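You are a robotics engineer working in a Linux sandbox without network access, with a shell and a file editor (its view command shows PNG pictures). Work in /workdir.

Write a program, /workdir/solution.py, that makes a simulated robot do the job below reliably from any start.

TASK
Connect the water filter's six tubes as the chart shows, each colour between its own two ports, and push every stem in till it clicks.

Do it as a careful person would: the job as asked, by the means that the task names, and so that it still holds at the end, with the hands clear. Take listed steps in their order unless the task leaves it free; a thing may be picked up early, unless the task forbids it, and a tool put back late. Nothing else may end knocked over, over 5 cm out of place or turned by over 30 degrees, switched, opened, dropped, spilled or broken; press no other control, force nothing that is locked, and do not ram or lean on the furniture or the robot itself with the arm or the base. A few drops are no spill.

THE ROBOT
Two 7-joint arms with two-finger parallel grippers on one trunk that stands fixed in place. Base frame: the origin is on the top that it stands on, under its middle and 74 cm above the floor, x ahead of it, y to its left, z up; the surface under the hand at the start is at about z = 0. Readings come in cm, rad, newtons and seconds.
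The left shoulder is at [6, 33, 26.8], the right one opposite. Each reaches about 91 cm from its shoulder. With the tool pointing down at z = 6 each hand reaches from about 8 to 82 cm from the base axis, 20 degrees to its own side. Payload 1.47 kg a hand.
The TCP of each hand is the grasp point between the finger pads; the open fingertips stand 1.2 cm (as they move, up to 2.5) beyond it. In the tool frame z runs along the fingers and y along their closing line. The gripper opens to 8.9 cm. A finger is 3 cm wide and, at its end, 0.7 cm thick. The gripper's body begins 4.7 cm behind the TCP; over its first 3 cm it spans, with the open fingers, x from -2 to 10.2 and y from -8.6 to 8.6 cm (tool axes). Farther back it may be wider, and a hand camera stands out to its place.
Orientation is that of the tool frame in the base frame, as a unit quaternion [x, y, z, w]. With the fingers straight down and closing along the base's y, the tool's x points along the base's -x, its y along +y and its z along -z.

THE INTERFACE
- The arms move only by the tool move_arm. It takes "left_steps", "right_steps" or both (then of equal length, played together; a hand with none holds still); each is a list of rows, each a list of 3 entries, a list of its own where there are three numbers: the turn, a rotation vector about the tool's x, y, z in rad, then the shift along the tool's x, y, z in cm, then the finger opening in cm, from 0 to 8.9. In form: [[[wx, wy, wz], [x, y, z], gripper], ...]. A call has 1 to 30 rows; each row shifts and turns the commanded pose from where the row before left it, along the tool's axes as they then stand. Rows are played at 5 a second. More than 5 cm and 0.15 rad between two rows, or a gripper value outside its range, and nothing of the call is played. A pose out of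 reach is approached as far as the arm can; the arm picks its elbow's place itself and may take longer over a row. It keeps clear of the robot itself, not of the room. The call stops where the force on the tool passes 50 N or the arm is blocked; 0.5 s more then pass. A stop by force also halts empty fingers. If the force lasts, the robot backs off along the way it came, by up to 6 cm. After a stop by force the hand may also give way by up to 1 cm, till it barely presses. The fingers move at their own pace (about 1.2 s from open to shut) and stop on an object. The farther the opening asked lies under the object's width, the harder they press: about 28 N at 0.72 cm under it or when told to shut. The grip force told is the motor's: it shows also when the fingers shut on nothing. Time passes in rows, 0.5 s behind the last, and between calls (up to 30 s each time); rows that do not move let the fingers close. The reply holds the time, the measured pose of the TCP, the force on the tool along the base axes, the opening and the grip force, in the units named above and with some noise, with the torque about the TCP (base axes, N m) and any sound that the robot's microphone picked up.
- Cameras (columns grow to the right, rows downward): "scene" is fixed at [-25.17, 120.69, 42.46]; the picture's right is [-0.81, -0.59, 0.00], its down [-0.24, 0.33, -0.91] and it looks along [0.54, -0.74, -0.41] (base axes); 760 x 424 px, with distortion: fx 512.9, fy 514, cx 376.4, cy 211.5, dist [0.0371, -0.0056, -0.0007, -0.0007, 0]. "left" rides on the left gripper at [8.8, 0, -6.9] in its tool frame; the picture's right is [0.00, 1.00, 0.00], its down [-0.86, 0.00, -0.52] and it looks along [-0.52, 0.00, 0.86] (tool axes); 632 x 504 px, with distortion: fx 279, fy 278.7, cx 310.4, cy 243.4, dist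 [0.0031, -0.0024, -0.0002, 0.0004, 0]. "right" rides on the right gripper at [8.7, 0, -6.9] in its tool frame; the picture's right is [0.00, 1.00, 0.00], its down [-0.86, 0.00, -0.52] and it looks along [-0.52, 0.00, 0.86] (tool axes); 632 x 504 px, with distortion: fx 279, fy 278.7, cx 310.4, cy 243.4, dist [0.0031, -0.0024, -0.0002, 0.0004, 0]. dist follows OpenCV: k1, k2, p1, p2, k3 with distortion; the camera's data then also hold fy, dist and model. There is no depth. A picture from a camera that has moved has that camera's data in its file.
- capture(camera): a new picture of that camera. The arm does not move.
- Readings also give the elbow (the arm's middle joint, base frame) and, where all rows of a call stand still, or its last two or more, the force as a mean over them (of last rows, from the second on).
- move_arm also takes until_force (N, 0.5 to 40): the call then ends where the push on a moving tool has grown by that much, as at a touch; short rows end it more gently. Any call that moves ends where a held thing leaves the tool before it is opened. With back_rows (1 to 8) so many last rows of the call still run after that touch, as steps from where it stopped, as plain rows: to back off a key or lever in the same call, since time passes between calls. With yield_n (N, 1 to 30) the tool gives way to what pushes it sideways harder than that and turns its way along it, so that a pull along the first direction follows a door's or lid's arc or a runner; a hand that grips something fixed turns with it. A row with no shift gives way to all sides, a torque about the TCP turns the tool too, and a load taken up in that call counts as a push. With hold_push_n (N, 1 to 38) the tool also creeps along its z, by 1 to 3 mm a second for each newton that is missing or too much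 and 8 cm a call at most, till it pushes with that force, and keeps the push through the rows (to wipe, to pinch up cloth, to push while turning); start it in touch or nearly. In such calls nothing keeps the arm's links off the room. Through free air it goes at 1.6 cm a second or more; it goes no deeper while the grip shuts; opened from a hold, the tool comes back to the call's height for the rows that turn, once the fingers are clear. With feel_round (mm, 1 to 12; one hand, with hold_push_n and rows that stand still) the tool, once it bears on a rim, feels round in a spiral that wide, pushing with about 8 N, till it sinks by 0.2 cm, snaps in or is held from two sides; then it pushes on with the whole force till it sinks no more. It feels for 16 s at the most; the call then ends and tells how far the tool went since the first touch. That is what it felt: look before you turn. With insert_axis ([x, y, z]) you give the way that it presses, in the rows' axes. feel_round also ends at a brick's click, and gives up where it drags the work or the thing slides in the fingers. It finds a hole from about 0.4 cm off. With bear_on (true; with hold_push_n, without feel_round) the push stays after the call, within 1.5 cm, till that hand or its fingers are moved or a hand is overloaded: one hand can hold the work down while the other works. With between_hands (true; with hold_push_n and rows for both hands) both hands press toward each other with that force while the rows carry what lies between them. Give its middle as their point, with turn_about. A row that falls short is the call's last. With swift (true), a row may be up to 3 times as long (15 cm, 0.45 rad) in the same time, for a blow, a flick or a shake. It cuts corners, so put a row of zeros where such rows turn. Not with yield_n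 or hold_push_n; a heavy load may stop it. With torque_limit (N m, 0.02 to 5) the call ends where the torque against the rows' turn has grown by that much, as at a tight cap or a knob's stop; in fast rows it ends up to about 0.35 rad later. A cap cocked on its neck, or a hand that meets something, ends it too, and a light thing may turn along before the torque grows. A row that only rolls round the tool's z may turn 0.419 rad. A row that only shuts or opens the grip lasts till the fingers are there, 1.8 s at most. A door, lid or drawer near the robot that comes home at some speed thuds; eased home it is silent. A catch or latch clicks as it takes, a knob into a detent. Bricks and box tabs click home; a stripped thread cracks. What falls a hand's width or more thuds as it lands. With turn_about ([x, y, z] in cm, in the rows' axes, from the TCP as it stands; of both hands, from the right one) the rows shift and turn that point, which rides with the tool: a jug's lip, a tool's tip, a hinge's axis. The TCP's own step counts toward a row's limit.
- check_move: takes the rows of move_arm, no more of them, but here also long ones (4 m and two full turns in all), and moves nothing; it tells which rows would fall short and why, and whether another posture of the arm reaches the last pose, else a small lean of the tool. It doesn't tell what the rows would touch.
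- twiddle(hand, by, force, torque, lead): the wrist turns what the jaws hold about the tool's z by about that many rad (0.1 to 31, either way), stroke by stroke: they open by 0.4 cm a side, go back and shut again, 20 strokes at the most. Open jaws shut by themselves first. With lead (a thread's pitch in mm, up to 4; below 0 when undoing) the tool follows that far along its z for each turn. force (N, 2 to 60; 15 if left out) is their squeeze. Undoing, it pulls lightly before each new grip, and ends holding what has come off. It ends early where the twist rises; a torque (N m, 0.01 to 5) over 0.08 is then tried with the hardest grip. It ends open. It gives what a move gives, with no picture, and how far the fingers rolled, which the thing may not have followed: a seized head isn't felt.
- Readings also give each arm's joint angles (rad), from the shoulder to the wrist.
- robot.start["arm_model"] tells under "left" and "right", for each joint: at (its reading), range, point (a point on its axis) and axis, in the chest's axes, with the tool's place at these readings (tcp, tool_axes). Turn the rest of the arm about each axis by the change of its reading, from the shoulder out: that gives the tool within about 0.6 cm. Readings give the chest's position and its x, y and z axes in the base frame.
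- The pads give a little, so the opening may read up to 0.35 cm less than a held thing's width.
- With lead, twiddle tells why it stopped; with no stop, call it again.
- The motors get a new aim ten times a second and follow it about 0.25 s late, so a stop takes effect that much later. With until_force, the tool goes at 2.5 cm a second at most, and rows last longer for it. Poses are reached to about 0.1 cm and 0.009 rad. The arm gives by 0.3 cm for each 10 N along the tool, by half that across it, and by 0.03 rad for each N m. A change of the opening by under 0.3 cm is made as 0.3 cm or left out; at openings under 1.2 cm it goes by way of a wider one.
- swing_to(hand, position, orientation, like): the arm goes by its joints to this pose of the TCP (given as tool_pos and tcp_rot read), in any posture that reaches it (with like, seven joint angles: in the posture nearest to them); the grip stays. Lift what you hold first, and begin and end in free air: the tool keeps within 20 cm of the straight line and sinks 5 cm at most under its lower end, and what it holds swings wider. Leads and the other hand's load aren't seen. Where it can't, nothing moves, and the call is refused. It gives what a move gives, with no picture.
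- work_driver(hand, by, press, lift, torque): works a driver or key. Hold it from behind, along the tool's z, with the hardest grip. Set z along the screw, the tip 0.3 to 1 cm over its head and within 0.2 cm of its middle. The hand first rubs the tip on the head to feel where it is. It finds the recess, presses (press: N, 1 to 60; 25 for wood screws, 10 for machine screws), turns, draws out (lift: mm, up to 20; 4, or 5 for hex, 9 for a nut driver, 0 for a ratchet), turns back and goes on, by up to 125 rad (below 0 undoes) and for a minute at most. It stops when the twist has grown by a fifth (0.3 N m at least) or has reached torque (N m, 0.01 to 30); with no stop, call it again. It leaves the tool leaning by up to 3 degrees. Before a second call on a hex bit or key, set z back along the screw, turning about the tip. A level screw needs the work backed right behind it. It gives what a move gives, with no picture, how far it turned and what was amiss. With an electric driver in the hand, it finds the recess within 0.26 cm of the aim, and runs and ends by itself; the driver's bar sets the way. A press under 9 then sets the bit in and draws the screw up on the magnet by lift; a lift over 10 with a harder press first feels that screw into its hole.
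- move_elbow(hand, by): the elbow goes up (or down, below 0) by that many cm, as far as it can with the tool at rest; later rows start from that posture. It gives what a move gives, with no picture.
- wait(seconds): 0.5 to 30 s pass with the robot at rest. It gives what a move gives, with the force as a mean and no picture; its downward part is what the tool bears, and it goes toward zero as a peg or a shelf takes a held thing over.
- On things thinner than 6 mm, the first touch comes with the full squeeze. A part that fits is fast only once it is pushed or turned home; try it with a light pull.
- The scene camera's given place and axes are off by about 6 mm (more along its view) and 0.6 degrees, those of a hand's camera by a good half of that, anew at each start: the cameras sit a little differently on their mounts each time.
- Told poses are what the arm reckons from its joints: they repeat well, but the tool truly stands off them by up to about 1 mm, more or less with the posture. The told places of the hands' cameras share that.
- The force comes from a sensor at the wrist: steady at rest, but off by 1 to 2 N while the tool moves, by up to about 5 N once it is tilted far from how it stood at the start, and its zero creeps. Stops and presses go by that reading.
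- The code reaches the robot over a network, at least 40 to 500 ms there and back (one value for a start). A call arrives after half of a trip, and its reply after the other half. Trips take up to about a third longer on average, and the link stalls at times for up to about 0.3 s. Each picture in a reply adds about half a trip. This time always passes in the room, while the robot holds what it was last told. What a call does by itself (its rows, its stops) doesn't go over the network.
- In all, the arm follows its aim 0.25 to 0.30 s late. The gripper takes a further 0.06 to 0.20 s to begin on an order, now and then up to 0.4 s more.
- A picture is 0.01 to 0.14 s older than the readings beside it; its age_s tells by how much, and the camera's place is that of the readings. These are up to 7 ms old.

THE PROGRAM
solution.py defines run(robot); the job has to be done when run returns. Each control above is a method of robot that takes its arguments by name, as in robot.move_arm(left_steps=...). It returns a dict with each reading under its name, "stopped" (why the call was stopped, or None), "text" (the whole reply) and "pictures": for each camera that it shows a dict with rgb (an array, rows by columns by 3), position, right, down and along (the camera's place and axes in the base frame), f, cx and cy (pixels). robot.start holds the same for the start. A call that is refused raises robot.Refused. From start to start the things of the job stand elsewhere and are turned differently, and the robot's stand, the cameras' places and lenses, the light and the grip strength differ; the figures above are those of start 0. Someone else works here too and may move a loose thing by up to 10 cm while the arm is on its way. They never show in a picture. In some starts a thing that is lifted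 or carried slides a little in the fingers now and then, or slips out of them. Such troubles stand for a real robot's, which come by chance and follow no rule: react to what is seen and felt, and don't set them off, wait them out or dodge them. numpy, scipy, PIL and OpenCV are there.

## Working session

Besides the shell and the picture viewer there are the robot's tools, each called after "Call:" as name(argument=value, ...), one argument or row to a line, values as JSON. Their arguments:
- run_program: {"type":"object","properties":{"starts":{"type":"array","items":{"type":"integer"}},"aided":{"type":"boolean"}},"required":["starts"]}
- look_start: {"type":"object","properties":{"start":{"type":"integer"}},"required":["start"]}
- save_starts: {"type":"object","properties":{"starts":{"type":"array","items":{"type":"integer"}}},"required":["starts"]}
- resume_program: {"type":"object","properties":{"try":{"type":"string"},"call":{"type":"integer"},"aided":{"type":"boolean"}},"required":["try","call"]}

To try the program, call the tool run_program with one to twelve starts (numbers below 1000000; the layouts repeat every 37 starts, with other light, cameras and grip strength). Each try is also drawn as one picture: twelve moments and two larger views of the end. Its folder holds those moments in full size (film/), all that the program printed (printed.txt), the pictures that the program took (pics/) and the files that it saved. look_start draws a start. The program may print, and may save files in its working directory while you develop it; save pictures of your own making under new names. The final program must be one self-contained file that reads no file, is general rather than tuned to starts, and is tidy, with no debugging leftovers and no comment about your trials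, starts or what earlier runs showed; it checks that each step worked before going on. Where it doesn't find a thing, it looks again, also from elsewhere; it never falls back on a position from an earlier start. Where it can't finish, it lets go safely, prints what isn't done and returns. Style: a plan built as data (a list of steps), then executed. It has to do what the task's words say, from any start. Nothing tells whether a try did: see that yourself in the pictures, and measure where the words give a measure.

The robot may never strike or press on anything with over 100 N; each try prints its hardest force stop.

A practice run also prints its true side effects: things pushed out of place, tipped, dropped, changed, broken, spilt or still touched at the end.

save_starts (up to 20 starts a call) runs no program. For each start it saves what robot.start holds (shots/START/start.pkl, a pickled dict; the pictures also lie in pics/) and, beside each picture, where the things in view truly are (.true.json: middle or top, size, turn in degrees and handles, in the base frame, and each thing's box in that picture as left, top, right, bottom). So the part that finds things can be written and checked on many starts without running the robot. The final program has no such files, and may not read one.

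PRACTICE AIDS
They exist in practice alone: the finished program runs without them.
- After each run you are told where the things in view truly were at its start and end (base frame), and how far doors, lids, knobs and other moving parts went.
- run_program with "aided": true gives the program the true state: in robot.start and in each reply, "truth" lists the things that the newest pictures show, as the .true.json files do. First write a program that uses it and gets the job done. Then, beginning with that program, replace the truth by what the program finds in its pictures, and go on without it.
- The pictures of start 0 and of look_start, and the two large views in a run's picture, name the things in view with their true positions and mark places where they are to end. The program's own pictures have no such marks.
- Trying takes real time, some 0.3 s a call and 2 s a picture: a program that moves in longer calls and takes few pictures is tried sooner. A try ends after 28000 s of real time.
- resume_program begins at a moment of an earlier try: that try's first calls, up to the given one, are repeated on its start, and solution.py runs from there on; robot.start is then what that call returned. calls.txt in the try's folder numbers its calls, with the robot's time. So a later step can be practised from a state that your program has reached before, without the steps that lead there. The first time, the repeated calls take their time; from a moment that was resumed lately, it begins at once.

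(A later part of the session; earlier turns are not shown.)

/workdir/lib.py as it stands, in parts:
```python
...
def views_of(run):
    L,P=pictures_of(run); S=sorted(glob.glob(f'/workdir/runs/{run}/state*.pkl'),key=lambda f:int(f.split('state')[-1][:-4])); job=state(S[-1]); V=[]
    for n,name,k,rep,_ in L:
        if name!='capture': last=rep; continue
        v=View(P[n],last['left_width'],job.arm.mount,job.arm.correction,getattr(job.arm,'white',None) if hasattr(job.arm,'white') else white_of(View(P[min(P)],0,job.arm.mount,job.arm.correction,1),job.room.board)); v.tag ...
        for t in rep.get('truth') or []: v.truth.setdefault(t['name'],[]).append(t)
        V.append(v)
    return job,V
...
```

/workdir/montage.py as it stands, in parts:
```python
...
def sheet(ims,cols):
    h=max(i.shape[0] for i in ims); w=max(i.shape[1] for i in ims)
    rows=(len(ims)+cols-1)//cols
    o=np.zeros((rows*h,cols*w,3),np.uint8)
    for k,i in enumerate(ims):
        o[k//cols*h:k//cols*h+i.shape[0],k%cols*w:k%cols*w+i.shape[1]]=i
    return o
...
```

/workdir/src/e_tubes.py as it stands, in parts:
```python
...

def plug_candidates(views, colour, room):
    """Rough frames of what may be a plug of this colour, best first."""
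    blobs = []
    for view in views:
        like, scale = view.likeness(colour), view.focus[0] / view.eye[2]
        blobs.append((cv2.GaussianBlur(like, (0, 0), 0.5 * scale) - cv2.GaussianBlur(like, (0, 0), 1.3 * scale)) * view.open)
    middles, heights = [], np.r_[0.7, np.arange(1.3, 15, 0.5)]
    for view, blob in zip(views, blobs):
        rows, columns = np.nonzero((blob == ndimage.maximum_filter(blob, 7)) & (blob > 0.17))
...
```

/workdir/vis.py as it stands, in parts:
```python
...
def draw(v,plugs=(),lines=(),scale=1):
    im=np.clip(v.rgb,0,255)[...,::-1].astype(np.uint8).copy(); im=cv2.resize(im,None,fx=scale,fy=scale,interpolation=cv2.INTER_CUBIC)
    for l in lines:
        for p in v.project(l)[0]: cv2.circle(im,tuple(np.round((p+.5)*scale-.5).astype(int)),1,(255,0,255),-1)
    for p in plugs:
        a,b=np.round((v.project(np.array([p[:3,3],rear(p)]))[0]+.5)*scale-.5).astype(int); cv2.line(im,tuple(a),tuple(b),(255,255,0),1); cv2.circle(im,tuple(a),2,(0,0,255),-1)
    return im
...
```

```bash
cd /workdir; cat > tr.py <<'EOF'
#!/usr/bin/env python3
# tr.py run [pattern]: the steps that ended in trouble
import sys,re
run=sys.argv[1]; pat=sys.argv[2] if len(sys.argv)>2 else ''
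t=open(f'/workdir/runs/{run}/notes.txt').read()
for seg in re.split(r'(?m)^(?===)',t):
    if ('TROUBLE' in seg or 'STOPPED' in seg or pat.startswith('+')) and pat.lstrip('+') in seg.split('\n')[0]:
        L=[l for l in seg.split('\n') if l and 'HEARD' not in l and 'candidate' not in l and not l.startswith('    [') and 'twist' not in l]
        out=[];n=0
        for l in L:
            l=re.sub(r'np.float64\((\d\.\d\d)\d*\)',r'\1',l); l=re.sub(r'( \[[^\]]{34,}\])+$','',l); l=re.sub(' +',' ',l)
            n=n+1 if l.startswith(' probe') else 0
            if n<=3: out.append(l[:200])
        print('\n'.join(out))
EOF
chmod +x tr.py; for s in 0 7 13 21; do echo "#### $s"; ./tr.py 016_start$s "white"; done
```

```text
#### 0
== plug_in white polisher out faucet at call 121 clock 197.70 real 549.02
 loose white <[ 7.68 18.66 0.69] z az168 pol94 x az168> <[36.97 13.14 0.96] z az-10 pol88 x az-100>
first white polisher out 0.39 0.25 <[0.29 0. 4.69] z az0 pol26 x az0> <[ 7.68 18.66 0.69] z az168 pol94 x az167> <[39.69 35.42 4.78] z az-180 pol180 x az60>
 last look <[ 7.85 18.5 0.99] z az170 pol90 x az107> 0.69 [0.66, 0.71] moved [ 0.3 -0.13 -0.19]
w 1.39
REFUSED 138 swing_to it found no way there; nothing moved
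 held 0.37 [0. 0.29 0.53] [-0.01 6.61] w 1.39
 probe [0. 0. 0.] -> [ 0.12 -0.07 -0.74] [0.4 0.2 0. ]
 push 0.74 [-1.02 -0.04 6.03] 1.39
 push 0.75 [-1.4 -1.3 13.66] 1.39
 push 0.80 [-0.68 0.58 20.64] 1.39
 push 0.88 [-0.76 1.97 24.36] 1.45
 push 1.06 [ 0.51 4.65 28.26] 1.39
 push 1.42 [ 1.49 8.02 27.7 ] 1.39
 push 1.69 [ 1.21 8.73 27.75] 1.39
 push 2.48 [ 0.11 2.37 16.78] 1.36
 push 2.75 [-2.72 2.63 19.18] 1.39
TROUBLE 157 the stem did not click
lay 3.73 <[13.67 11.04 1.13] z az180 pol90 x az0>
== plug_in white faucet polisher out at call 208 clock 349.80 real 1078.91
 free white <[38.37 38.83 32.28] z az118 pol29 x az88> 0.49 0.61 [0.64 0.5 ]
second white faucet 2.35 <[-3.13 0. 3.26] z az180 pol62 x az-180> <[38.37 38.83 32.28] z az118 pol29 x az-62> <[27.08 27.53 4.78] z az-22 pol180 x az-90>
 across <[39.12 39.9 32.16] z az101 pol29 x az-62> 0.38 drift 0.10
 across <[39.25 40.26 31.97] z az100 pol30 x az-62> 0.37 drift 0.05
 last look <[39.34 40.53 31.86] z az94 pol38 x az-60> 0.10 [0.40] moved [-0.21 0.2 0.07]
TROUBLE 229 the plug is not where it was
== plug_in white faucet polisher out at call 230 clock 383.90 real 1166.26
 free white <[36.71 41.5 34.35] z az-77 pol4 x az90> 0.44 0.62 [0.48 0.52]
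second white faucet 2.95 <[-3.13 0. 3.26] z az180 pol62 x az-180> <[36.71 41.5 34.35] z az-77 pol4 x az-93> <[27.08 27.53 4.78] z az179 pol180 x az-90>
 across <[37.46 41.43 35.3 ] z az-64 pol7 x az-93> 0.06 drift 0.24
TROUBLE 243 the plug is not where it was
#### 7
== plug_in white polisher out faucet at call 126 clock 233.90 real 608.59
 loose white <[53.3 17.4 0.7] z az6 pol90 x az6> <[23.64 14.43 0.7 ] z az-174 pol90 x az96>
first white polisher out 0.85 0.27 <[0.29 0. 4.69] z az0 pol26 x az0> <[23.64 14.43 0.7 ] z az-174 pol90 x az168> <[39.97 35.41 4.58] z az-180 pol180 x az60>
 last look <[23.58 14.47 0.67] z az-174 pol90 x az179> 0.68 [0.67, 0.69] moved [-0.03 0.05 0.05]
w 1.40
 held 0.40 [0. 0.09 0.51] [0.12 5.08] w 1.40
 probe [0. 0. 0.] -> [-0.13 -0.01 -0.83] [-0.4 -1.2 1.1]
 push 0.94 [-2.57 -1.54 5.2 ] 1.40
 push 1.05 [-1.94 -2.02 9.35] 1.40
 push 1.21 [-4.39 -0.92 12.16] 1.40
 push 1.22 [-7.15 0.59 23.05] 1.40
 push 1.38 [-7.06 -0.19 27.43] 1.40
 push 1.76 [-4.28 0.26 22.47] 1.40
 push 2.02 [-5.11 0.84 25.9 ] 1.40
 push 2.39 [-3.97 2.29 24.95] 1.40
 push 2.62 [-4.46 2.35 26.7 ] 1.40
TROUBLE 160 the stem did not click
lay 3.56 <[20. 13.49 0.93] z az-180 pol90 x az0>
== plug_in white faucet polisher out at call 203 clock 388.90 real 1083.18
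 free white <[28.29 41.7 30.81] z az-137 pol11 x az90> 0.55 0.52 [0.65 0.59]
second white faucet 2.91 <[-3.13 0. 3.26] z az180 pol62 x az-180> <[28.29 41.7 30.81] z az-137 pol11 x az-76> <[27.38 27.5 4.58] z az-178 pol180 x az-90>
 across <[27.57 42.04 31.24] z az-113 pol18 x az-75> 0.26 drift 0.02
TROUBLE 216 the plug is not where it was
#### 13
== plug_in white polisher out faucet at call 118 clock 190.90 real 496.18
 loose white <[43.29 15.45 0.7 ] z az6 pol90 x az0> <[13.63 12.7 0.7 ] z az-174 pol90 x az96>
first white polisher out 2.21 0.32 <[0.72 0. 4.72] z az0 pol34 x az0> <[13.63 12.7 0.7 ] z az-174 pol90 x az96> <[44.88 35.51 4.63] z az-180 pol180 x az60>
 last look <[13.61 12.73 0.77] z az-174 pol91 x az-176> 0.68 [0.65, 0.67] moved [0.07 0.03 0.01]
w 1.41
 held 0.35 [-0. 0.24 0.4 ] [-0.07 5.67] w 1.41
 probe [0. 0. 0.] -> [-0.06 0.08 -0.44] [0.2 0.3 0.1]
 push 0.45 [-1.49 0.03 4.7 ] 1.41
 push 0.45 [-0.73 -0.09 6.78] 1.41
 push 0.44 [-1.86 -0.39 11. ] 1.41
 probe [ 0. -0.04 -0.12] -> [-0.02 -0.09 -0.5 ] [ 0.6 0. -0.2]
 push 0.40 [-0.8 -1.68 4.67] 1.41
 push 0.41 [ 0.03 -1.99 6.78] 1.41
 push 0.75 [ 2.08 -1.61 2.95] 1.41
 push 0.83 [-0.11 -1.61 8.71] 1.41
 push 1.06 [-1.77 -1.72 12.49] 1.41
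 push 1.07 [-4.81 -0.73 19.53] 1.41
 push 1.14 [-4.58 -0.81 24.44] 1.41
 push 1.64 [-1.79 0.27 19.66] 1.41
 push 1.80 [-4.65 -0.47 24.68] 1.41
 push 2.04 [-4.12 0.56 25.48] 1.41
 push 2.33 [-4.5 0.68 26.27] 1.41
 push 2.56 [-2.56 0.89 27.02] 1.41
TROUBLE 160 the stem did not click
lay 4.37 <[43.57 85.11 0.98] z az0 pol90 x az0>
#### 21
== plug_in white polisher out faucet at call 116 clock 171.80 real 469.55
 loose white <[36.7 17.3 0.7] z az2 pol90 x az0> <[ 6.94 16.78 0.7 ] z az-179 pol90 x az91>
first white polisher out 0.61 0.26 <[0.29 0. 4.69] z az0 pol26 x az0> <[ 6.94 16.78 0.7 ] z az-179 pol90 x az91> <[39.88 35.49 4.63] z az-180 pol180 x az60>
 last look <[ 6.88 16.79 0.65] z az-178 pol91 x az180> 0.66 [0.65, 0.67] moved [-0.04 0.01 0.06]
w 1.40
 held 0.38 [0.01 0.29 0.49] [0.16 6.38] w 1.40
 probe [0. 0. 0.] -> [-0.02 -0.04 -0.66] [ 0.7 -0.4 0.3]
 push 0.80 [ 1.33 -1.66 3.02] 1.40
 push 1.02 [ 2.89 -2.46 3.51] 1.40
 push 1.19 [-0.28 -1.77 8.67] 1.40
 push 1.30 [-1.57 -0.73 14.65] 1.40
 push 1.31 [-4.19 -0.24 23.27] 1.40
 push 1.52 [-4.77 -0.41 25.41] 1.40
 push 1.91 [-3.22 -0.31 24.42] 1.40
 push 2.19 [-3.24 0.19 24.98] 1.40
 push 2.67 [-3.94 1.86 22.76] 1.40
TROUBLE 150 the stem did not click
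lay 3.48 <[19.91 13.56 0.98] z az-180 pol90 x az0>
== plug_in white polisher out faucet at call 158 clock 245.40 real 718.97
 loose white <[25.94 13.97 0.7 ] z az-179 pol90 x az-89> <[51.47 16.3 0.7 ] z az6 pol90 x az-84>
first white polisher out 1.05 0.49 <[0.29 0. 4.69] z az0 pol26 x az0> <[25.94 13.97 0.7 ] z az-179 pol90 x az91> <[39.88 35.49 4.63] z az-180 pol180 x az-45>
 last look <[25.94 13.98 0.82] z az-179 pol87 x az3> 0.42 [0.43, 0.46] moved [0.12 0.01 0.01]
TROUBLE 172 the plug is not in the fingers
lay 0.76 <[19.91 13.56 0.98] z az-180 pol90 x az0>
== plug_in white faucet polisher out at call 177 clock 284.90 real 822.22
 loose white <[47.38 14.88 0.7 ] z az5 pol90 x az95> <[20.42 14. 0.7 ] z az-179 pol90 x az91>
first white faucet 1.05 0.75 <[0.72 0. 4.72] z az0 pol34 x az0> <[20.42 14. 0.7 ] z az-179 pol90 x az91> <[27.29 27.57 4.63] z az-180 pol180 x az-90>
 last look <[20.41 13.99 0.77] z az-178 pol90 x az97> 0.64 [0.67, 0.70] moved [ 0.07 -0.01 0.02]
w 1.40
STOPPED 193 move_arm stopped in row 5 (left hand): the held thing left the tool; the commanded pose is now the measured one
TROUBLE 193 the plug is not in the fingers
```

```bash
cd /workdir; cat > t10.py <<'EOF'
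from vis import *
ims=[]
for r in ['016_start0','016_start7','016_start13','016_start21']:
    job,V=views_of(r)
    ins=[v for v in V if v.tag.startswith('insert')]
    print(r,[(v.n,v.tag) for v in ins][:8])
    for v in [v for v in ins if 'polisher out' in v.tag][:1]+[v for v in ins if 'membrane in' in v.tag][:1]:
        ims.append(draw(v,scale=3)[540:1140,640:1240])
cv2.imwrite('v/a.png',sheet(ims,4))
EOF
python3 t10.py
```

```text
016_start0 [(56, 'insert membrane in'), (71, 'insert membrane in'), (107, 'insert carbon out'), (119, 'insert carbon out'), (145, 'insert polisher out'), (189, 'insert polisher out'), (206, 'insert polisher out'), (293, 'insert membrane pure')]
016_start7 [(57, 'insert membrane in'), (77, 'insert membrane in'), (112, 'insert carbon out'), (124, 'insert carbon out'), (148, 'insert polisher out'), (190, 'insert polisher out'), (201, 'insert polisher out'), (249, 'insert faucet')]
016_start13 [(57, 'insert membrane in'), (68, 'insert membrane in'), (103, 'insert carbon out'), (116, 'insert carbon out'), (140, 'insert polisher out'), (193, 'insert polisher out'), (248, 'insert polisher out'), (285, 'insert faucet')]
016_start21 [(56, 'insert membrane in'), (67, 'insert membrane in'), (102, 'insert carbon out'), (114, 'insert carbon out'), (138, 'insert polisher out'), (220, 'insert faucet'), (231, 'insert faucet'), (259, 'insert membrane pure')]
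```

View /workdir/v/a.png

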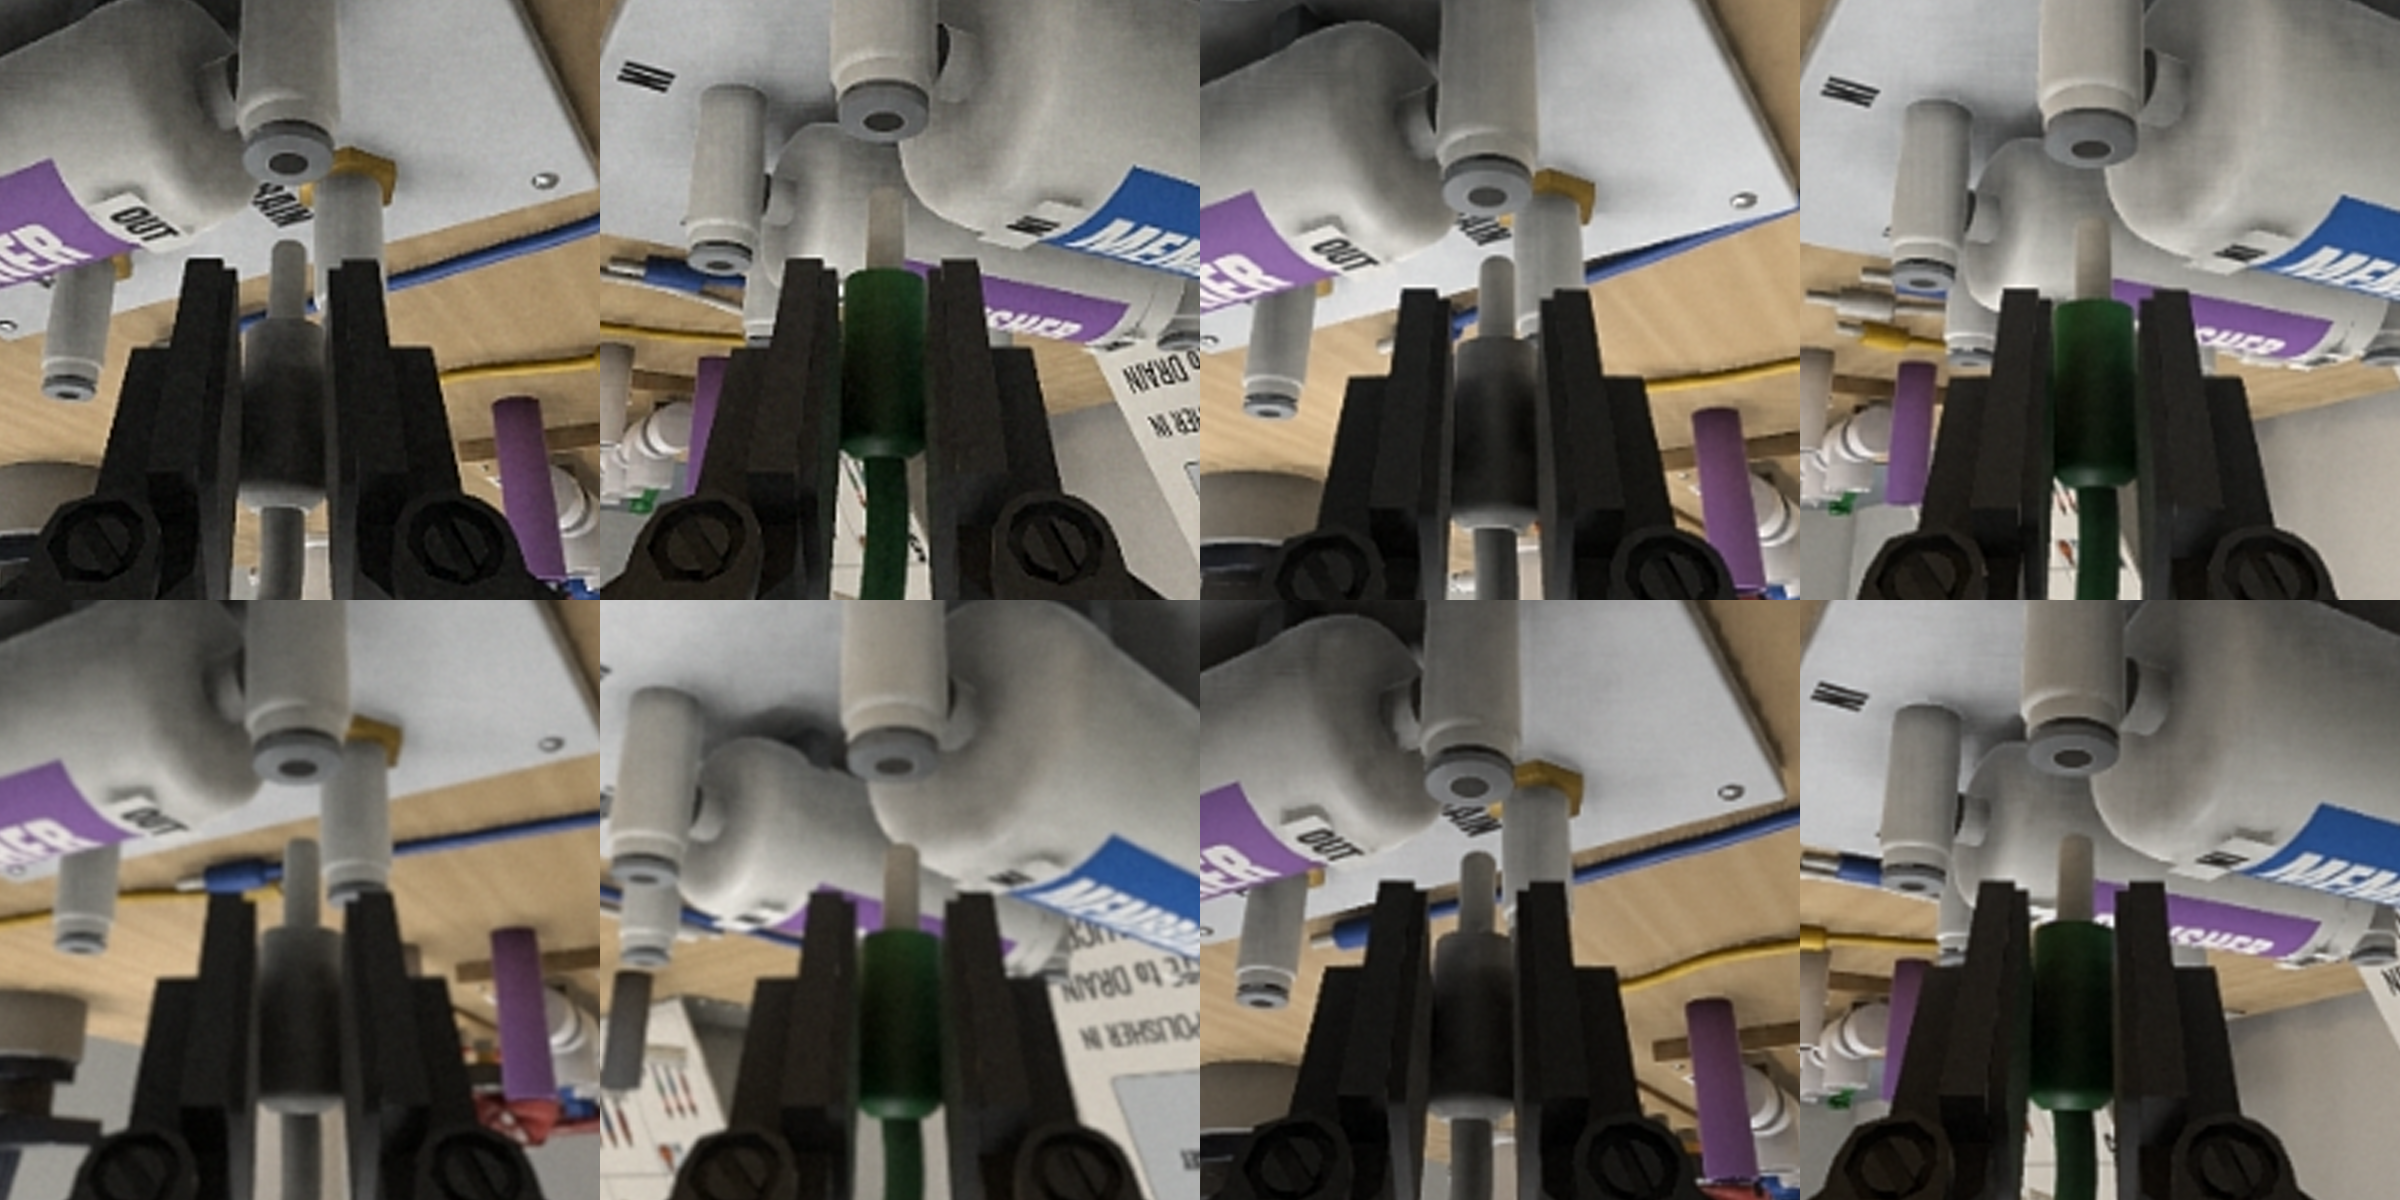

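```bash
cd /workdir; for s in 1 5 35 24; do echo "#### $s"; ./tr.py 016_start$s "white" | grep -v "push"; done; for s in 0 2 21 9 24; do echo "#### $s"; ./tr.py 016_start$s "yellow"; ./tr.py 016_start$s "green"; done
```

```text
#### 1
== plug_in white polisher out faucet at call 117 clock 179.50 real 478.83
TROUBLE 163 the tube is not seen
== plug_in white polisher out faucet at call 165 clock 262.40 real 670.05
 loose white <[19.78 14.48 0.7 ] z az166 pol90 x az76> <[48.52 6.82 0.7 ] z az-14 pol90 x az-104>
first white polisher out 5.51 0.27 <[0.29 0. 4.69] z az0 pol26 x az0> <[19.78 14.48 0.7 ] z az166 pol90 x az76> <[39.73 35.4 4.66] z az-180 pol180 x az60>
 last look <[19.74 14.51 0.81] z az166 pol90 x az132> 0.62 [0.65, 0.70] moved [0.11 0.01 0.04]
 met [-0. -0.04 0.38] [ 0.9 -0.1 2.1]
TROUBLE 180 the fingers met something
#### 5
== plug_in white polisher out faucet at call 129 clock 229.70 real 634.06
 loose white <[16.8 12.67 0.7 ] z az-179 pol90 x az0> <[46.6 12.05 0.7 ] z az-3 pol90 x az-93>
first white polisher out 1.24 0.29 <[0.72 0. 4.72] z az0 pol34 x az0> <[16.8 12.67 0.7 ] z az-179 pol90 x az91> <[44.86 35.39 4.66] z az-180 pol180 x az60>
 last look <[16.8 12.67 0.7 ] z az-179 pol90 x az172> 0.69 [0.70, 0.69] moved [ 0. -0. 0.]
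 TRUE in hand tip [ 0.06 -0.02 0.09] ang [0.05 0.57] w 1.40
STOPPED 172 move_arm stopped in row 5 (left hand): the held thing left the tool; the commanded pose is now the measured one
TROUBLE 172 the plug is not in the fingers
== plug_in white faucet polisher out at call 216 clock 389.80 real 1057.63
 free white <[38.03 38.3 31.29] z az-148 pol25 x az92> 0.46 0.60 [0.48 0.58]
second white faucet 3.38 <[2.4 0. 4.14] z az0 pol45 x az0> <[38.03 38.3 31.29] z az-148 pol25 x az80> <[32.26 27.49 4.66] z az-123 pol180 x az-105>
 across <[36.11 37.85 28.66] z az-149 pol40 x az85> 0.31 drift 0.01
TROUBLE 229 the plug is not where it was
#### 35
== plug_in white polisher out faucet at call 114 clock 182.70 real 493.92
 loose white <[23.09 15.81 0.7 ] z az159 pol90 x az0> <[49.04 7.88 0.7 ] z az-16 pol90 x az-106>
first white polisher out 1.15 0.35 <[0.29 0. 4.69] z az0 pol26 x az0> <[23.09 15.81 0.7 ] z az159 pol90 x az69> <[39.78 35.5 4.68] z az-180 pol180 x az60>
 last look <[23.06 15.81 0.76] z az160 pol89 x az-16> 0.38 [0.43, 0.47, 0.47] moved [ 0.06 -0. 0.03]
TROUBLE 132 the plug is not in the fingers
lay 3.49 <[13.81 16.05 1.03] z az-180 pol90 x az0>
#### 24
== plug_in white faucet polisher out at call 165 clock 263.40 real 785.96
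 free white <[35.54 42.93 30.45] z az172 pol27 x az69> 0.39 0.58 [0.45 0.46]
second white faucet 3.08 <[-3.13 0. 3.26] z az180 pol62 x az-180> <[35.54 42.93 30.45] z az172 pol27 x az-71> <[27.29 27.57 4.71] z az3 pol180 x az-90>
 across <[34.42 44.49 31.39] z az154 pol30 x az-75> 0.45 drift 0.01
 last look <[33.27 45.01 30.74] z az155 pol57 x az-89> 0.23 [0.52] moved [-0.81 -0.92 0.71]
TROUBLE 183 the plug is not where it was
#### 0
== plug_in yellow sediment out carbon in at call 434 clock 718.90 real 2161.95
 free yellow <[41.04 51.44 30.19] z az-58 pol8 x az90> 0.59 0.72 [0.63 0.67]
second yellow sediment out 3.09 <[-3.13 0. 3.26] z az180 pol62 x az-180> <[41.04 51.44 30.19] z az-58 pol8 x az167> <[39.71 60.52 4.78] z az77 pol180 x az165>
 across <[41.08 51.48 30.29] z az-26 pol4 x az167> 0.58 drift 0.00
REFUSED 449 swing_to it found no way there; nothing moved
 last look <[41.06 51.48 30.38] z az-62 pol7 x az167> 0.51 [0.64] moved [ 0.04 -0.01 0.09]
 TRUE in hand tip [-0.09 -0.03 -0.13] ang [-0.04 0.85] w 1.36
 held 0.40 [ 0. 0.33 -0.04] [0.02 6.33] TRUE in hand tip [-1.26 -1.52 -1.44] ang [-32.7 -41.15] w 1.39
 probe [0. 0. 0.] -> [ 0.47 -1.26 -0.13] [ 0.2 -6.2 4.6]
 probe [ 0. 0. -0.09] -> [ 0.4 -1.23 -0.14] [ 0.3 -6.6 4.6]
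 probe [ 0.24 -0.24 -0.12] -> [ 0.53 -1.18 -0.14] [ 0.1 -6.3 4.1]
TROUBLE 501 the bore was not found
== plug_in yellow sediment out carbon in at call 504 clock 843.40 real 2697.86
STOPPED 506 swing_to stopped (left hand): the force on the tool passed its limit at 63 N (the readings are from after the stop); the commanded pose is now the measured one
STOPPED 507 swing_to stopped (left hand): the force on the tool passed its limit at 52 N (the readings are from after the stop); the commanded pose is now the measured one
 free yellow <[27.17 59.45 26.16] z az168 pol45 x az78> 0.35 0.31 [0.6 0.25]
 free yellow <[28.65 58.46 24.76] z az174 pol42 x az86> 0.17 0.27 [0.56 0.22 0.05]
 free yellow <[37.48 63.59 25.45] z az41 pol47 x az-55> 0.26 0.29 [0.42 0.38 0.2 ]
 free yellow <[32.79 52.71 22.53] z az-102 pol53 x az171> 0.30 0.32 [0.28 0.27 0.56]
 free yellow <[32.65 52.26 23.1 ] z az-89 pol66 x az-180> 0.21 0.28 [0.24 0.49 0.13]
TROUBLE 525 the free plug is not seen
#### 2
== plug_in yellow sediment out carbon in at call 414 clock 640.60 real 1913.49
 free yellow <[42.34 53.43 29.99] z az3 pol10 x az90> 0.57 0.72 [0.6 0.68]
second yellow sediment out 3.14 <[-3.13 0. 3.26] z az180 pol62 x az-180> <[42.34 53.43 29.99] z az3 pol10 x az152> <[39.85 60.54 4.68] z az-103 pol180 x az165>
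 across <[42.27 53.38 30.23] z az32 pol10 x az153> 0.56 drift 0.00
 last look <[42.21 53.52 30.29] z az16 pol8 x az152> 0.45 [0.61] moved [ 0.11 -0.09 0.06]
 TRUE in hand tip [-0.04 -0.03 -0.05] ang [ 1.29 -1.68] w 1.40
 held 0.39 [-0. -0.14 -0.01] [-0.09 -2.21] TRUE in hand tip [-0.64 -1.75 -0.99] ang [-14.41 -45.44] w 1.40
 probe [ 0. 0. -0.] -> [ 0.4 -1.1 0.01] [-0.3 -7.7 3.7]
 probe [ 0.08 -0.08 0.01] -> [ 0.42 -1.06 -0.02] [-0.2 -8.4 4. ]
 probe [ 0.12 -0.08 -0. ] -> [ 0.4 -1.07 -0.01] [-0.1 -8.3 3.9]
TROUBLE 479 the bore was not found
== plug_in yellow sediment out carbon in at call 482 clock 756.00 real 2408.85
STOPPED 484 swing_to stopped (left hand): the force on the tool passed its limit at 57 N (the readings are from after the stop); the commanded pose is now the measured one
 free yellow <[40.96 64.37 25.63] z az67 pol35 x az-20> 0.26 0.31 [0.19 0.5 ]
 free yellow <[42.11 59.19 24.83] z az2 pol33 x az-87> 0.25 0.23 [0.22 0.24 0.48]
 free yellow <[45.35 59.65 29.05] z az10 pol41 x az-74> 0.14 0.23 [0.19 0.39 0.07]
 free yellow <[44.45 59.59 28.78] z az15 pol38 x az-73> 0.16 0.25 [0.41 0.09 0.2 ]
 free yellow <[34. 56.88 26.68] z az-172 pol31 x az94> 0.19 0.31 [0.14 0.47 0.2 ]
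TROUBLE 502 the free plug is not seen
== plug_in green carbon out membrane in at call 71 clock 115.00 real 302.40
 free green <[23. 44.23 30.25] z az62 pol1 x az90> 0.55 0.76 [0.64 0.6 ]
second green carbon out 2.09 <[-3.13 0. 3.26] z az180 pol62 x az-180> <[23. 44.23 30.25] z az62 pol1 x az-57> <[22.66 53.04 4.68] z az-89 pol180 x az60>
 across <[22.93 44.33 30.39] z az13 pol3 x az-57> 0.78 drift 0.01
REFUSED 85 swing_to it found no way there; nothing moved
 last look <[22.37 44.48 30.37] z az155 pol11 x az-58> 0.55 [0.81] moved [-0.42 -0.39 0.08]
 TRUE in hand tip [ 0.52 0.02 -0.1 ] ang [7.37 0.48] w 1.40
 held 0.56 [ 0.01 -0. -0.51] [0.32 0.6 ] TRUE in hand tip [ 0.68 -0.01 -0.14] ang [10.68 -1.18] w 1.40
 probe [ 0. 0. -0.] -> [ 0.09 0. -0.17] [-1.4 1.1 -0.5]
 probe [-0.04 -0.04 -0.01] -> [-0.06 -0.03 -0.18] [-0.9 1.2 -0.6]
 probe [ 0. 0.12 -0.02] -> [-0.03 0.16 -0.14] [-1.3 1.4 -0.4]
 push 0.90 [2.54 4.3 2.22] 1.40
 push 1.24 [3.37 3.06 1.6 ] 1.40
 push 1.48 [0.98 2.57 4.61] 1.40
 push 1.48 [-1.84 3.64 14.82] 1.40
 push 1.49 [-2.12 1.67 23.75] 1.40
 push 1.49 [-2.09 2.4 32.41] 1.40
 push 1.60 [-3.08 1.86 37.79] 1.40
 push 1.92 [-1.84 0.74 38.95] 1.35
 push 2.04 [-3.02 1.86 44.62] 1.35
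TROUBLE 128 the stem did not click
#### 21
== plug_in yellow sediment out carbon in at call 402 clock 633.70 real 1951.01
STOPPED 404 swing_to stopped (left hand): the arm was blocked (hand on something outside); the commanded pose is now the measured one
STOPPED 405 swing_to stopped (left hand): the arm was blocked (hand on something outside); the commanded pose is now the measured one
STOPPED 409 swing_to stopped (left hand): the arm was blocked; the commanded pose is now the measured one
 free yellow <[42.3 50.67 30.11] z az-48 pol18 x az90> 0.59 0.76 [0.63 0.68]
second yellow sediment out 2.74 <[-2.67 0. 3.91] z az180 pol50 x az-180> <[42.3 50.67 30.11] z az-48 pol18 x az163> <[39.84 60.59 4.63] z az52 pol180 x az150>
 across <[41.93 50.47 30.02] z az-56 pol13 x az162> 0.64 drift 0.01
REFUSED 419 swing_to it found no way there; nothing moved
 last look <[41.99 50.83 30.09] z az-60 pol15 x az162> 0.44 [0.67] moved [ 0.07 -0.37 -0.01]
 TRUE in hand tip [ 0.11 -0.03 -0.04] ang [ 2.13 -0.82] w 1.40
 held 0.45 [-0. -0.21 -0.43] [ 0.01 -3.19] TRUE in hand tip [-0.64 -1.91 -1.56] ang [-19.42 -50.59] w 1.40
 probe [ 0. 0. -0.] -> [ 0.28 -1.19 -0. ] [ 1. -5.3 4.6]
 probe [ 0.12 -0.12 -0. ] -> [ 0.38 -1.16 0. ] [ 0.8 -5.2 4.4]
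 probe [ 0.16 -0.16 -0. ] -> [ 0.39 -1.16 0.01] [ 1. -5.2 4.4]
TROUBLE 471 the bore was not found
STOPPED 474 move_arm stopped in row 7 (left hand): the arm was blocked (hand on something outside); the commanded pose is now the measured one
== plug_in yellow sediment out carbon in at call 474 clock 763.00 real 2505.31
 free yellow <[36.03 65.94 23.75] z az141 pol48 x az50> 0.32 0.35 [0.61 0.22]
 free yellow <[41.64 65.76 25.59] z az109 pol9 x az-3> 0.18 0.27 [0.18 0.5 0.12]
 free yellow <[43.97 66.66 22.63] z az47 pol67 x az-43> 0.15 0.26 [0.35 0.11 0.18]
 free yellow <[40.97 59.99 27.87] z az107 pol3 x az90> 0.16 0.24 [0.47 0.12 0.14]
 free yellow <[34.38 61.29 26.97] z az173 pol34 x az85> 0.15 0.29 [0.07 0.5 0.2 ]
TROUBLE 493 the free plug is not seen
#### 9
== plug_in yellow sediment out carbon in at call 440 clock 696.00 real 2173.46
 free yellow <[40.9 53.69 30.44] z az25 pol2 x az90> 0.56 0.74 [0.62 0.66]
second yellow sediment out 2.00 <[-3.43 0. 2.27] z az180 pol75 x az-180> <[40.9 53.69 30.44] z az25 pol2 x az-81> <[39.85 60.63 4.68] z az103 pol180 x az105>
 across <[39.94 54.39 30.04] z az115 pol4 x az-81> 0.63 drift 0.00
 last look <[40.22 54.22 30.19] z az129 pol10 x az-81> 0.42 [0.69] moved [0.24 0.26 0.09]
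 TRUE in hand tip [ 0.71 -0.07 0.04] ang [10.25 -1.3 ] w 1.36
 held 0.41 [-0. -0.07 -0.55] [-0. -1.16] TRUE in hand tip [0.64 0.07 0.03] ang [9.8 1.31] w 1.36
 probe [0. 0. 0.] -> [ 0.06 0.06 -0.03] [ 1. 0.1 -0.9]
 probe [ 0.04 -0.16 0.04] -> [ 0.01 -0.21 -0.06] [ 0.9 0.2 -1.2]
 probe [-0.08 -0.04 0.07] -> [-0.09 0.03 -0.04] [ 1. 0.3 -1.2]
 push 1.15 [-0.16 2.85 1.48] 1.36
 push 1.48 [-0.96 3.36 1.68] 1.36
 push 1.52 [-0.89 2.47 5.32] 1.36
 push 1.51 [-3.22 1.53 13.72] 1.36
 push 1.51 [-5.36 0.85 20.1 ] 1.36
 push 1.54 [-4.92 1.34 25.65] 1.36
 push 1.58 [-5.79 -0.19 32.59] 1.36
 push 1.86 [-3.8 0.61 33.66] 1.36
 push 1.92 [-4.56 0.86 36.38] 1.36
 push 1.93 [-3.04 0.42 42.55] 1.36
TROUBLE 491 the stem did not click
== plug_in green carbon out membrane in at call 72 clock 115.30 real 324.24
 free green <[23.8 46.52 30.02] z az70 pol14 x az90> 0.60 0.72 [0.66 0.7 ]
second green carbon out 2.02 <[-3.13 0. 3.26] z az180 pol62 x az-180> <[23.8 46.52 30.02] z az70 pol14 x az-49> <[22.66 53.09 4.68] z az-68 pol180 x az60>
 across <[23.42 46.19 30.26] z az67 pol8 x az-49> 0.70 drift 0.02
 last look <[23.09 46.23 30.25] z az128 pol11 x az-49> 0.55 [0.75] moved [-0.24 -0.23 0.04]
 TRUE in hand tip [ 0.38 -0.03 -0.08] ang [8.14 0.27] w 1.36
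 held 0.54 [ 0.01 -0.12 -0.56] [ 0.31 -1.65] TRUE in hand tip [ 0.48 -0.02 -0.19] ang [ 8.5 -2.32] w 1.36
 probe [0. 0. 0.] -> [ 0.01 0.07 -0.22] [ 0.2 -0.2 -1.7]
 push 0.22 [-0.84 -0.1 6.41] 1.36
 push 0.22 [-1.93 -0.15 12.41] 1.36
 probe [-0.04 -0.08 -0.05] -> [ 0. -0.01 -0.24] [-0.1 0.1 -1.4]
 push 0.20 [1.07 1.16 5.6 ] 1.36
 push 0.20 [0.27 1.09 9.1 ] 1.36
 probe [-0.08 -0.12 -0.08] -> [-0.07 -0.18 -0.24] [ 0.1 -0.1 -1.3]
 probe [-0.12 -0.04 -0.07] -> [-0.11 -0.05 -0.22] [ 0.1 -0.1 -1.6]
 probe [ 0.08 -0.12 -0.08] -> [ 0.1 -0.09 -0.23] [ 0.2 -0.1 -1.4]
 push 0.24 [-2.6 2.66 5.57] 1.36
 push 0.39 [-1.34 0.66 5.19] 1.36
 push 0.46 [-1.56 0.61 8.39] 1.36
 push 0.51 [-0.32 1.29 12.21] 1.36
 probe [-0.24 -0.36 -0.2 ] -> [-0.3 -0.46 -0.59] [ 0.3 -0.4 -1.5]
 push 0.45 [-2.88 -1.06 5.72] 1.36
 push 0.49 [-1.79 -0.19 8.77] 1.36
 probe [-0.24 -0.6 -0.22] -> [-0.19 -0.53 -0.29] [ 0.3 0.1 -1.3]
 probe [-0.24 -0.32 -0.2 ] -> [-0.32 -0.43 -0.52] [-0.4 -0.5 -1.5]
 push 0.36 [-2.16 -1.67 2.53] 1.36
 push 0.43 [-2.72 -1.45 6.11] 1.36
 push 0.47 [-1.89 -0.45 9.55] 1.36
TROUBLE 150 the bore was not found
#### 24
== plug_in yellow sediment out carbon in at call 396 clock 642.20 real 1981.51
 free yellow <[40.31 54.28 30.26] z az87 pol3 x az90> 0.57 0.72 [0.6 0.69]
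second yellow sediment out 1.99 <[-3.43 0. 2.27] z az180 pol75 x az-180> <[40.31 54.28 30.26] z az87 pol3 x az-77> <[39.9 60.56 4.71] z az-75 pol180 x az105>
 across <[39.51 54.94 30.05] z az123 pol9 x az-78> 0.64 drift 0.00
 last look <[39.84 54.7 30.2 ] z az128 pol12 x az-78> 0.43 [0.69] moved [0.33 0.28 0.06]
 TRUE in hand tip [ 0.68 -0.02 0.01] ang [10.33 -0.85] w 1.36
 held 0.42 [-0. -0.12 -0.7 ] [ 0.03 -1.22] TRUE in hand tip [ 0.67 -0.02 0.07] ang [ 8.67 -0.91] w 1.36
 probe [0. 0. 0.] -> [-0.05 0.06 -0.03] [-0.3 0. 1.7]
 probe [ 0.04 -0.16 0.03] -> [ 0.14 -0.18 -0.03] [-0.2 0.1 1.8]
 probe [-0.04 -0.12 0.08] -> [-0.1 0. -0.04] [-0.3 0.1 1.6]
 push 1.21 [-0.58 1.77 0.41] 1.36
 push 1.47 [-0.44 2.84 1.59] 1.36
 push 1.51 [-2.24 1.79 7.91] 1.36
 push 1.52 [-3.83 1.48 14.38] 1.36
 push 1.51 [-4.39 0.14 20.29] 1.36
 push 1.52 [-6.2 -0.27 26.52] 1.36
 push 1.52 [-5.72 0.39 32.1 ] 1.36
 push 1.72 [-5.17 -0.86 34.07] 1.36
 push 1.85 [-3.63 0.06 37.31] 1.36
 push 1.85 [-5.53 -0.47 43.43] 1.36
TROUBLE 455 the stem did not click
== plug_in yellow sediment out carbon in at call 458 clock 745.70 real 2286.09
STOPPED 460 swing_to stopped (left hand): the held thing left the tool; the commanded pose is now the measured one
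 free yellow <[36.72 68.06 15.85] z az101 pol108 x az11> 0.36 0.60 [0.63 0.25]
 free yellow <[36.43 68.2 16.42] z az104 pol101 x az14> 0.42 0.60 [0.62 0.25 0.65]
second yellow sediment out 1.14 <[1.74 0. 4.47] z az0 pol32 x az0> <[36.43 68.2 16.42] z az104 pol101 x az50> <[39.9 60.56 4.71] z az-93 pol180 x az75>
 across <[36.36 68.15 16.38] z az107 pol97 x az41> 0.65 drift 0.02
 last look <[36.53 68.15 16.08] z az104 pol103 x az54> 0.69 [0.71] moved [-0.25 0.23 0.04]
 TRUE in hand tip [-0.06 -0.12 -0.01] ang [-0.7 -1.42] w 1.40
 held 0.63 [-0. 0.06 -0.09] [ 0.02 -0.58] TRUE in hand tip [ 0.04 -0.01 -0.01] ang [-0.03 0.12] w 1.40
 probe [0. 0. 0.] -> [ 0.02 0.02 -0.13] [-0.7 -0.2 1.3]
 probe [-0.04 -0.16 0. ] -> [-0.02 -0.08 -0.61] [-0.5 -0.4 1.9]
 push 0.63 [-0.95 -1.31 4.37] 1.40
 push 0.78 [-0.76 -1.31 3.33] 1.40
 push 1.06 [-1.32 -1.65 5.83] 1.40
 push 1.14 [-2.34 -2.57 9.38] 1.40
 push 1.50 [-1.35 -2.37 11.08] snap 1.40
 TRUE in hand tip [ 0.03 -0.09 0.1 ] ang [ 0.86 -0.53] w 1.40
```

```bash
cd /workdir; for s in 0 5 24 7 1 2 9 13 21 35; do echo "#### $s"; ./tr.py 016_start$s "black" | grep -v push; ./tr.py 016_start$s "red" | grep -v push;  ./tr.py 016_start$s "blue" | grep -v push; done
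```

```text
#### 0
== plug_in black membrane waste drain at call 563 clock 936.60 real 2964.25
 free black <[37.04 36.51 36.65] z az102 pol19 x az90> 0.46 0.62 [0.77 0.34]
 free black <[40.06 51.29 7.62] z az82 pol120 x az-7> 0.47 0.68 [0.25 0.7 0.73]
second black membrane waste 7.65 <[-3.57 0. 3.5 ] z az180 pol62 x az-180> <[40.06 51.29 7.62] z az82 pol120 x az145> <[39.7 46.32 4.78] z az-78 pol180 x az150>
 across <[40.27 51.28 8.06] z az76 pol111 x az147> 0.65 drift 0.02
 last look <[40.66 51.42 8.83] z az77 pol111 x az149> 0.39 [0.60] moved [ 0.28 0.82 -0.08]
TROUBLE 589 the plug is not in the fingers
== plug_in black membrane waste drain at call 592 clock 980.20 real 3100.56
 free black <[41.24 46.7 3.05] z az75 pol145 x az-14> 0.40 0.57 [0.72 0.25]
 free black <[42.05 43.27 3.83] z az-32 pol147 x az-123> 0.36 0.54 [0.53 0.25 0.51]
TROUBLE 604 there is no way to take the free plug
#### 5
== plug_in black membrane waste drain at call 510 clock 871.40 real 2499.06
 free black <[49.41 44.02 -0.29] z az45 pol173 x az-90> 0.58 0.62 [0.6 0.66]
TROUBLE 518 there is no way to take the free plug
== plug_in black membrane waste drain at call 520 clock 886.10 real 2526.40
 free black <[50.38 49.21 6.83] z az65 pol137 x az-24> 0.56 0.53 [0.54 0.73]
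second black membrane waste 2.87 <[1.74 0. 4.47] z az0 pol32 x az0> <[50.38 49.21 6.83] z az65 pol137 x az65> <[44.86 46.29 4.66] z az84 pol180 x az75>
 across <[49.87 48.24 6.81] z az75 pol137 x az65> 0.33 drift 0.26
TROUBLE 533 the plug is not where it was
#### 24
== plug_in black membrane waste drain at call 542 clock 877.20 real 2685.81
 free black <[45.63 49.73 6.15] z az71 pol134 x az-18> 0.62 0.66 [0.6 0.76]
second black membrane waste 2.90 <[1.74 0. 4.47] z az0 pol32 x az0> <[45.63 49.73 6.15] z az71 pol134 x az71> <[39.89 46.36 4.71] z az-168 pol180 x az75>
STOPPED 552 swing_to stopped (left hand): the force on the tool passed its limit at 50 N (the readings are from after the stop); the commanded pose is now the measured one
 across <[45.07 47.97 5.46] z az94 pol131 x az70> 0.48 drift 0.17
 across <[45.12 47.88 5.41] z az96 pol129 x az69> 0.48 drift 0.05
 last look <[45.31 48.1 5.56] z az97 pol112 x az55> 0.39 [0.49] moved [0.28 0.13 0.11]
TROUBLE 565 there is no room for the fingers
== plug_in red supply sediment in at call 645 clock 1035.50 real 3116.40
 free red <[23.35 42.17 22.52] z az-88 pol80 x az-178> 0.48 0.72 [0.72 0.39]
second red supply 2.46 <[1.74 0. 4.47] z az0 pol32 x az0> <[23.35 42.17 22.52] z az-88 pol80 x az177> <[34.3 68.57 4.71] z az-151 pol180 x az30>
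 across <[23.27 42.26 22.67] z az-89 pol77 x az174> 0.70 drift 0.01
 last look <[23.28 42.29 22.68] z az-89 pol77 x az174> 0.75 [0.75] moved [-0. -0.02 -0.03]
 TRUE in hand tip [-0.17 -0.1 0.02] ang [-4.3 -2.57] w 1.36
STOPPED 670 swing_to stopped (left hand): the force on the tool passed its limit at 58 N (the readings are from after the stop); the commanded pose is now the measured one
TROUBLE 670 the arm did not get through with the plug
STOPPED 673 move_arm stopped in row 3 (left hand): the held thing left the tool; the commanded pose is now the measured one
#### 7
== plug_in red supply sediment in at call 588 clock 1103.30 real 3144.78
 free red <[ 6.52 63.1 25.54] z az171 pol68 x az81> 0.50 0.77 [0.46 0.71]
second red supply 2.53 <[1.74 0. 4.47] z az0 pol32 x az0> <[ 6.52 63.1 25.54] z az171 pol68 x az-9> <[34.32 68.51 4.58] z az102 pol180 x az-30>
 across <[ 6.74 62.46 25.22] z az169 pol72 x az-9> 0.04 drift 0.09
TROUBLE 600 the plug is not where it was
#### 1
#### 2
#### 9
== plug_in black membrane waste drain at call 574 clock 896.10 real 2757.85
 free black <[44.58 50.9 5.67] z az64 pol133 x az-25> 0.39 0.58 [0.25 0.72]
STOPPED 583 swing_to stopped (left hand): the arm was blocked (hand on something outside); the commanded pose is now the measured one
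 free black <[43.75 50.67 7.23] z az74 pol125 x az-16> 0.47 0.60 [0.25 0.69 0.76]
second black membrane waste 2.87 <[1.74 0. 4.47] z az0 pol32 x az0> <[43.75 50.67 7.23] z az74 pol125 x az49> <[39.88 46.43 4.68] z az-107 pol180 x az75>
 across <[43.69 49.98 6.59] z az76 pol126 x az50> 0.52 drift 0.01
 last look <[43.55 50.43 6.95] z az76 pol126 x az50> 0.62 [0.55] moved [ 0.44 -0.39 0.11]
 TRUE in hand tip [ 0.07 0.08 -0.03] ang [-0.83 0.93] w 1.40
 held 0.66 [ 0. -0.01 0.07] [ 0.08 -0.67] TRUE in hand tip [0.24 0.08 0.06] ang [ 3.03 -0.01] w 1.40
 probe [0. 0. 0.] -> [ 0.07 0.02 -0.09] [-0.1 -0.1 -0.7]
 probe [-0.04 -0.12 0.02] -> [-0.03 -0.09 -0.12] [-0.2 -0.4 -0.6]
 probe [-0.08 0.08 0.03] -> [-0.06 0.17 -0.12] [ 0. -0.8 -0.4]
 TRUE in hand tip [ 0.1 0.03 -0.01] ang [-1.55 -0.15] w 1.40
#### 13
#### 21
#### 35
```

```bash
cd /workdir; cat > t11.py <<'EOF'
from vis import *
ims=[]
for r,ns in [('016_start0',range(455,505)),('016_start2',range(425,484)),('016_start21',range(425,475))]:
    job,V=views_of(r)
    for v in V:
        if v.n in ns: print(r,v.n,v.tag,v.file); ims.append(draw(v))
    A=[v for v in V if v.n>max(ns)][:2]
    ims+=[draw(v) for v in A]
cv2.imwrite('v/a.png',sheet(ims,4))
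EOF
python3 t11.py
```

```text
016_start0 457 take yellow /workdir/runs/016_start0/pics/506_left.png
016_start0 468 insert sediment out /workdir/runs/016_start0/pics/517_left.png
016_start2 425 look_across yellow /workdir/runs/016_start2/pics/473_left.png
016_start2 427 look_across yellow /workdir/runs/016_start2/pics/475_left.png
016_start2 431 take yellow /workdir/runs/016_start2/pics/479_left.png
016_start2 435 take yellow /workdir/runs/016_start2/pics/483_left.png
016_start2 446 insert sediment out /workdir/runs/016_start2/pics/494_left.png
016_start21 427 take yellow /workdir/runs/016_start21/pics/476_left.png
016_start21 438 insert sediment out /workdir/runs/016_start21/pics/487_left.png
```

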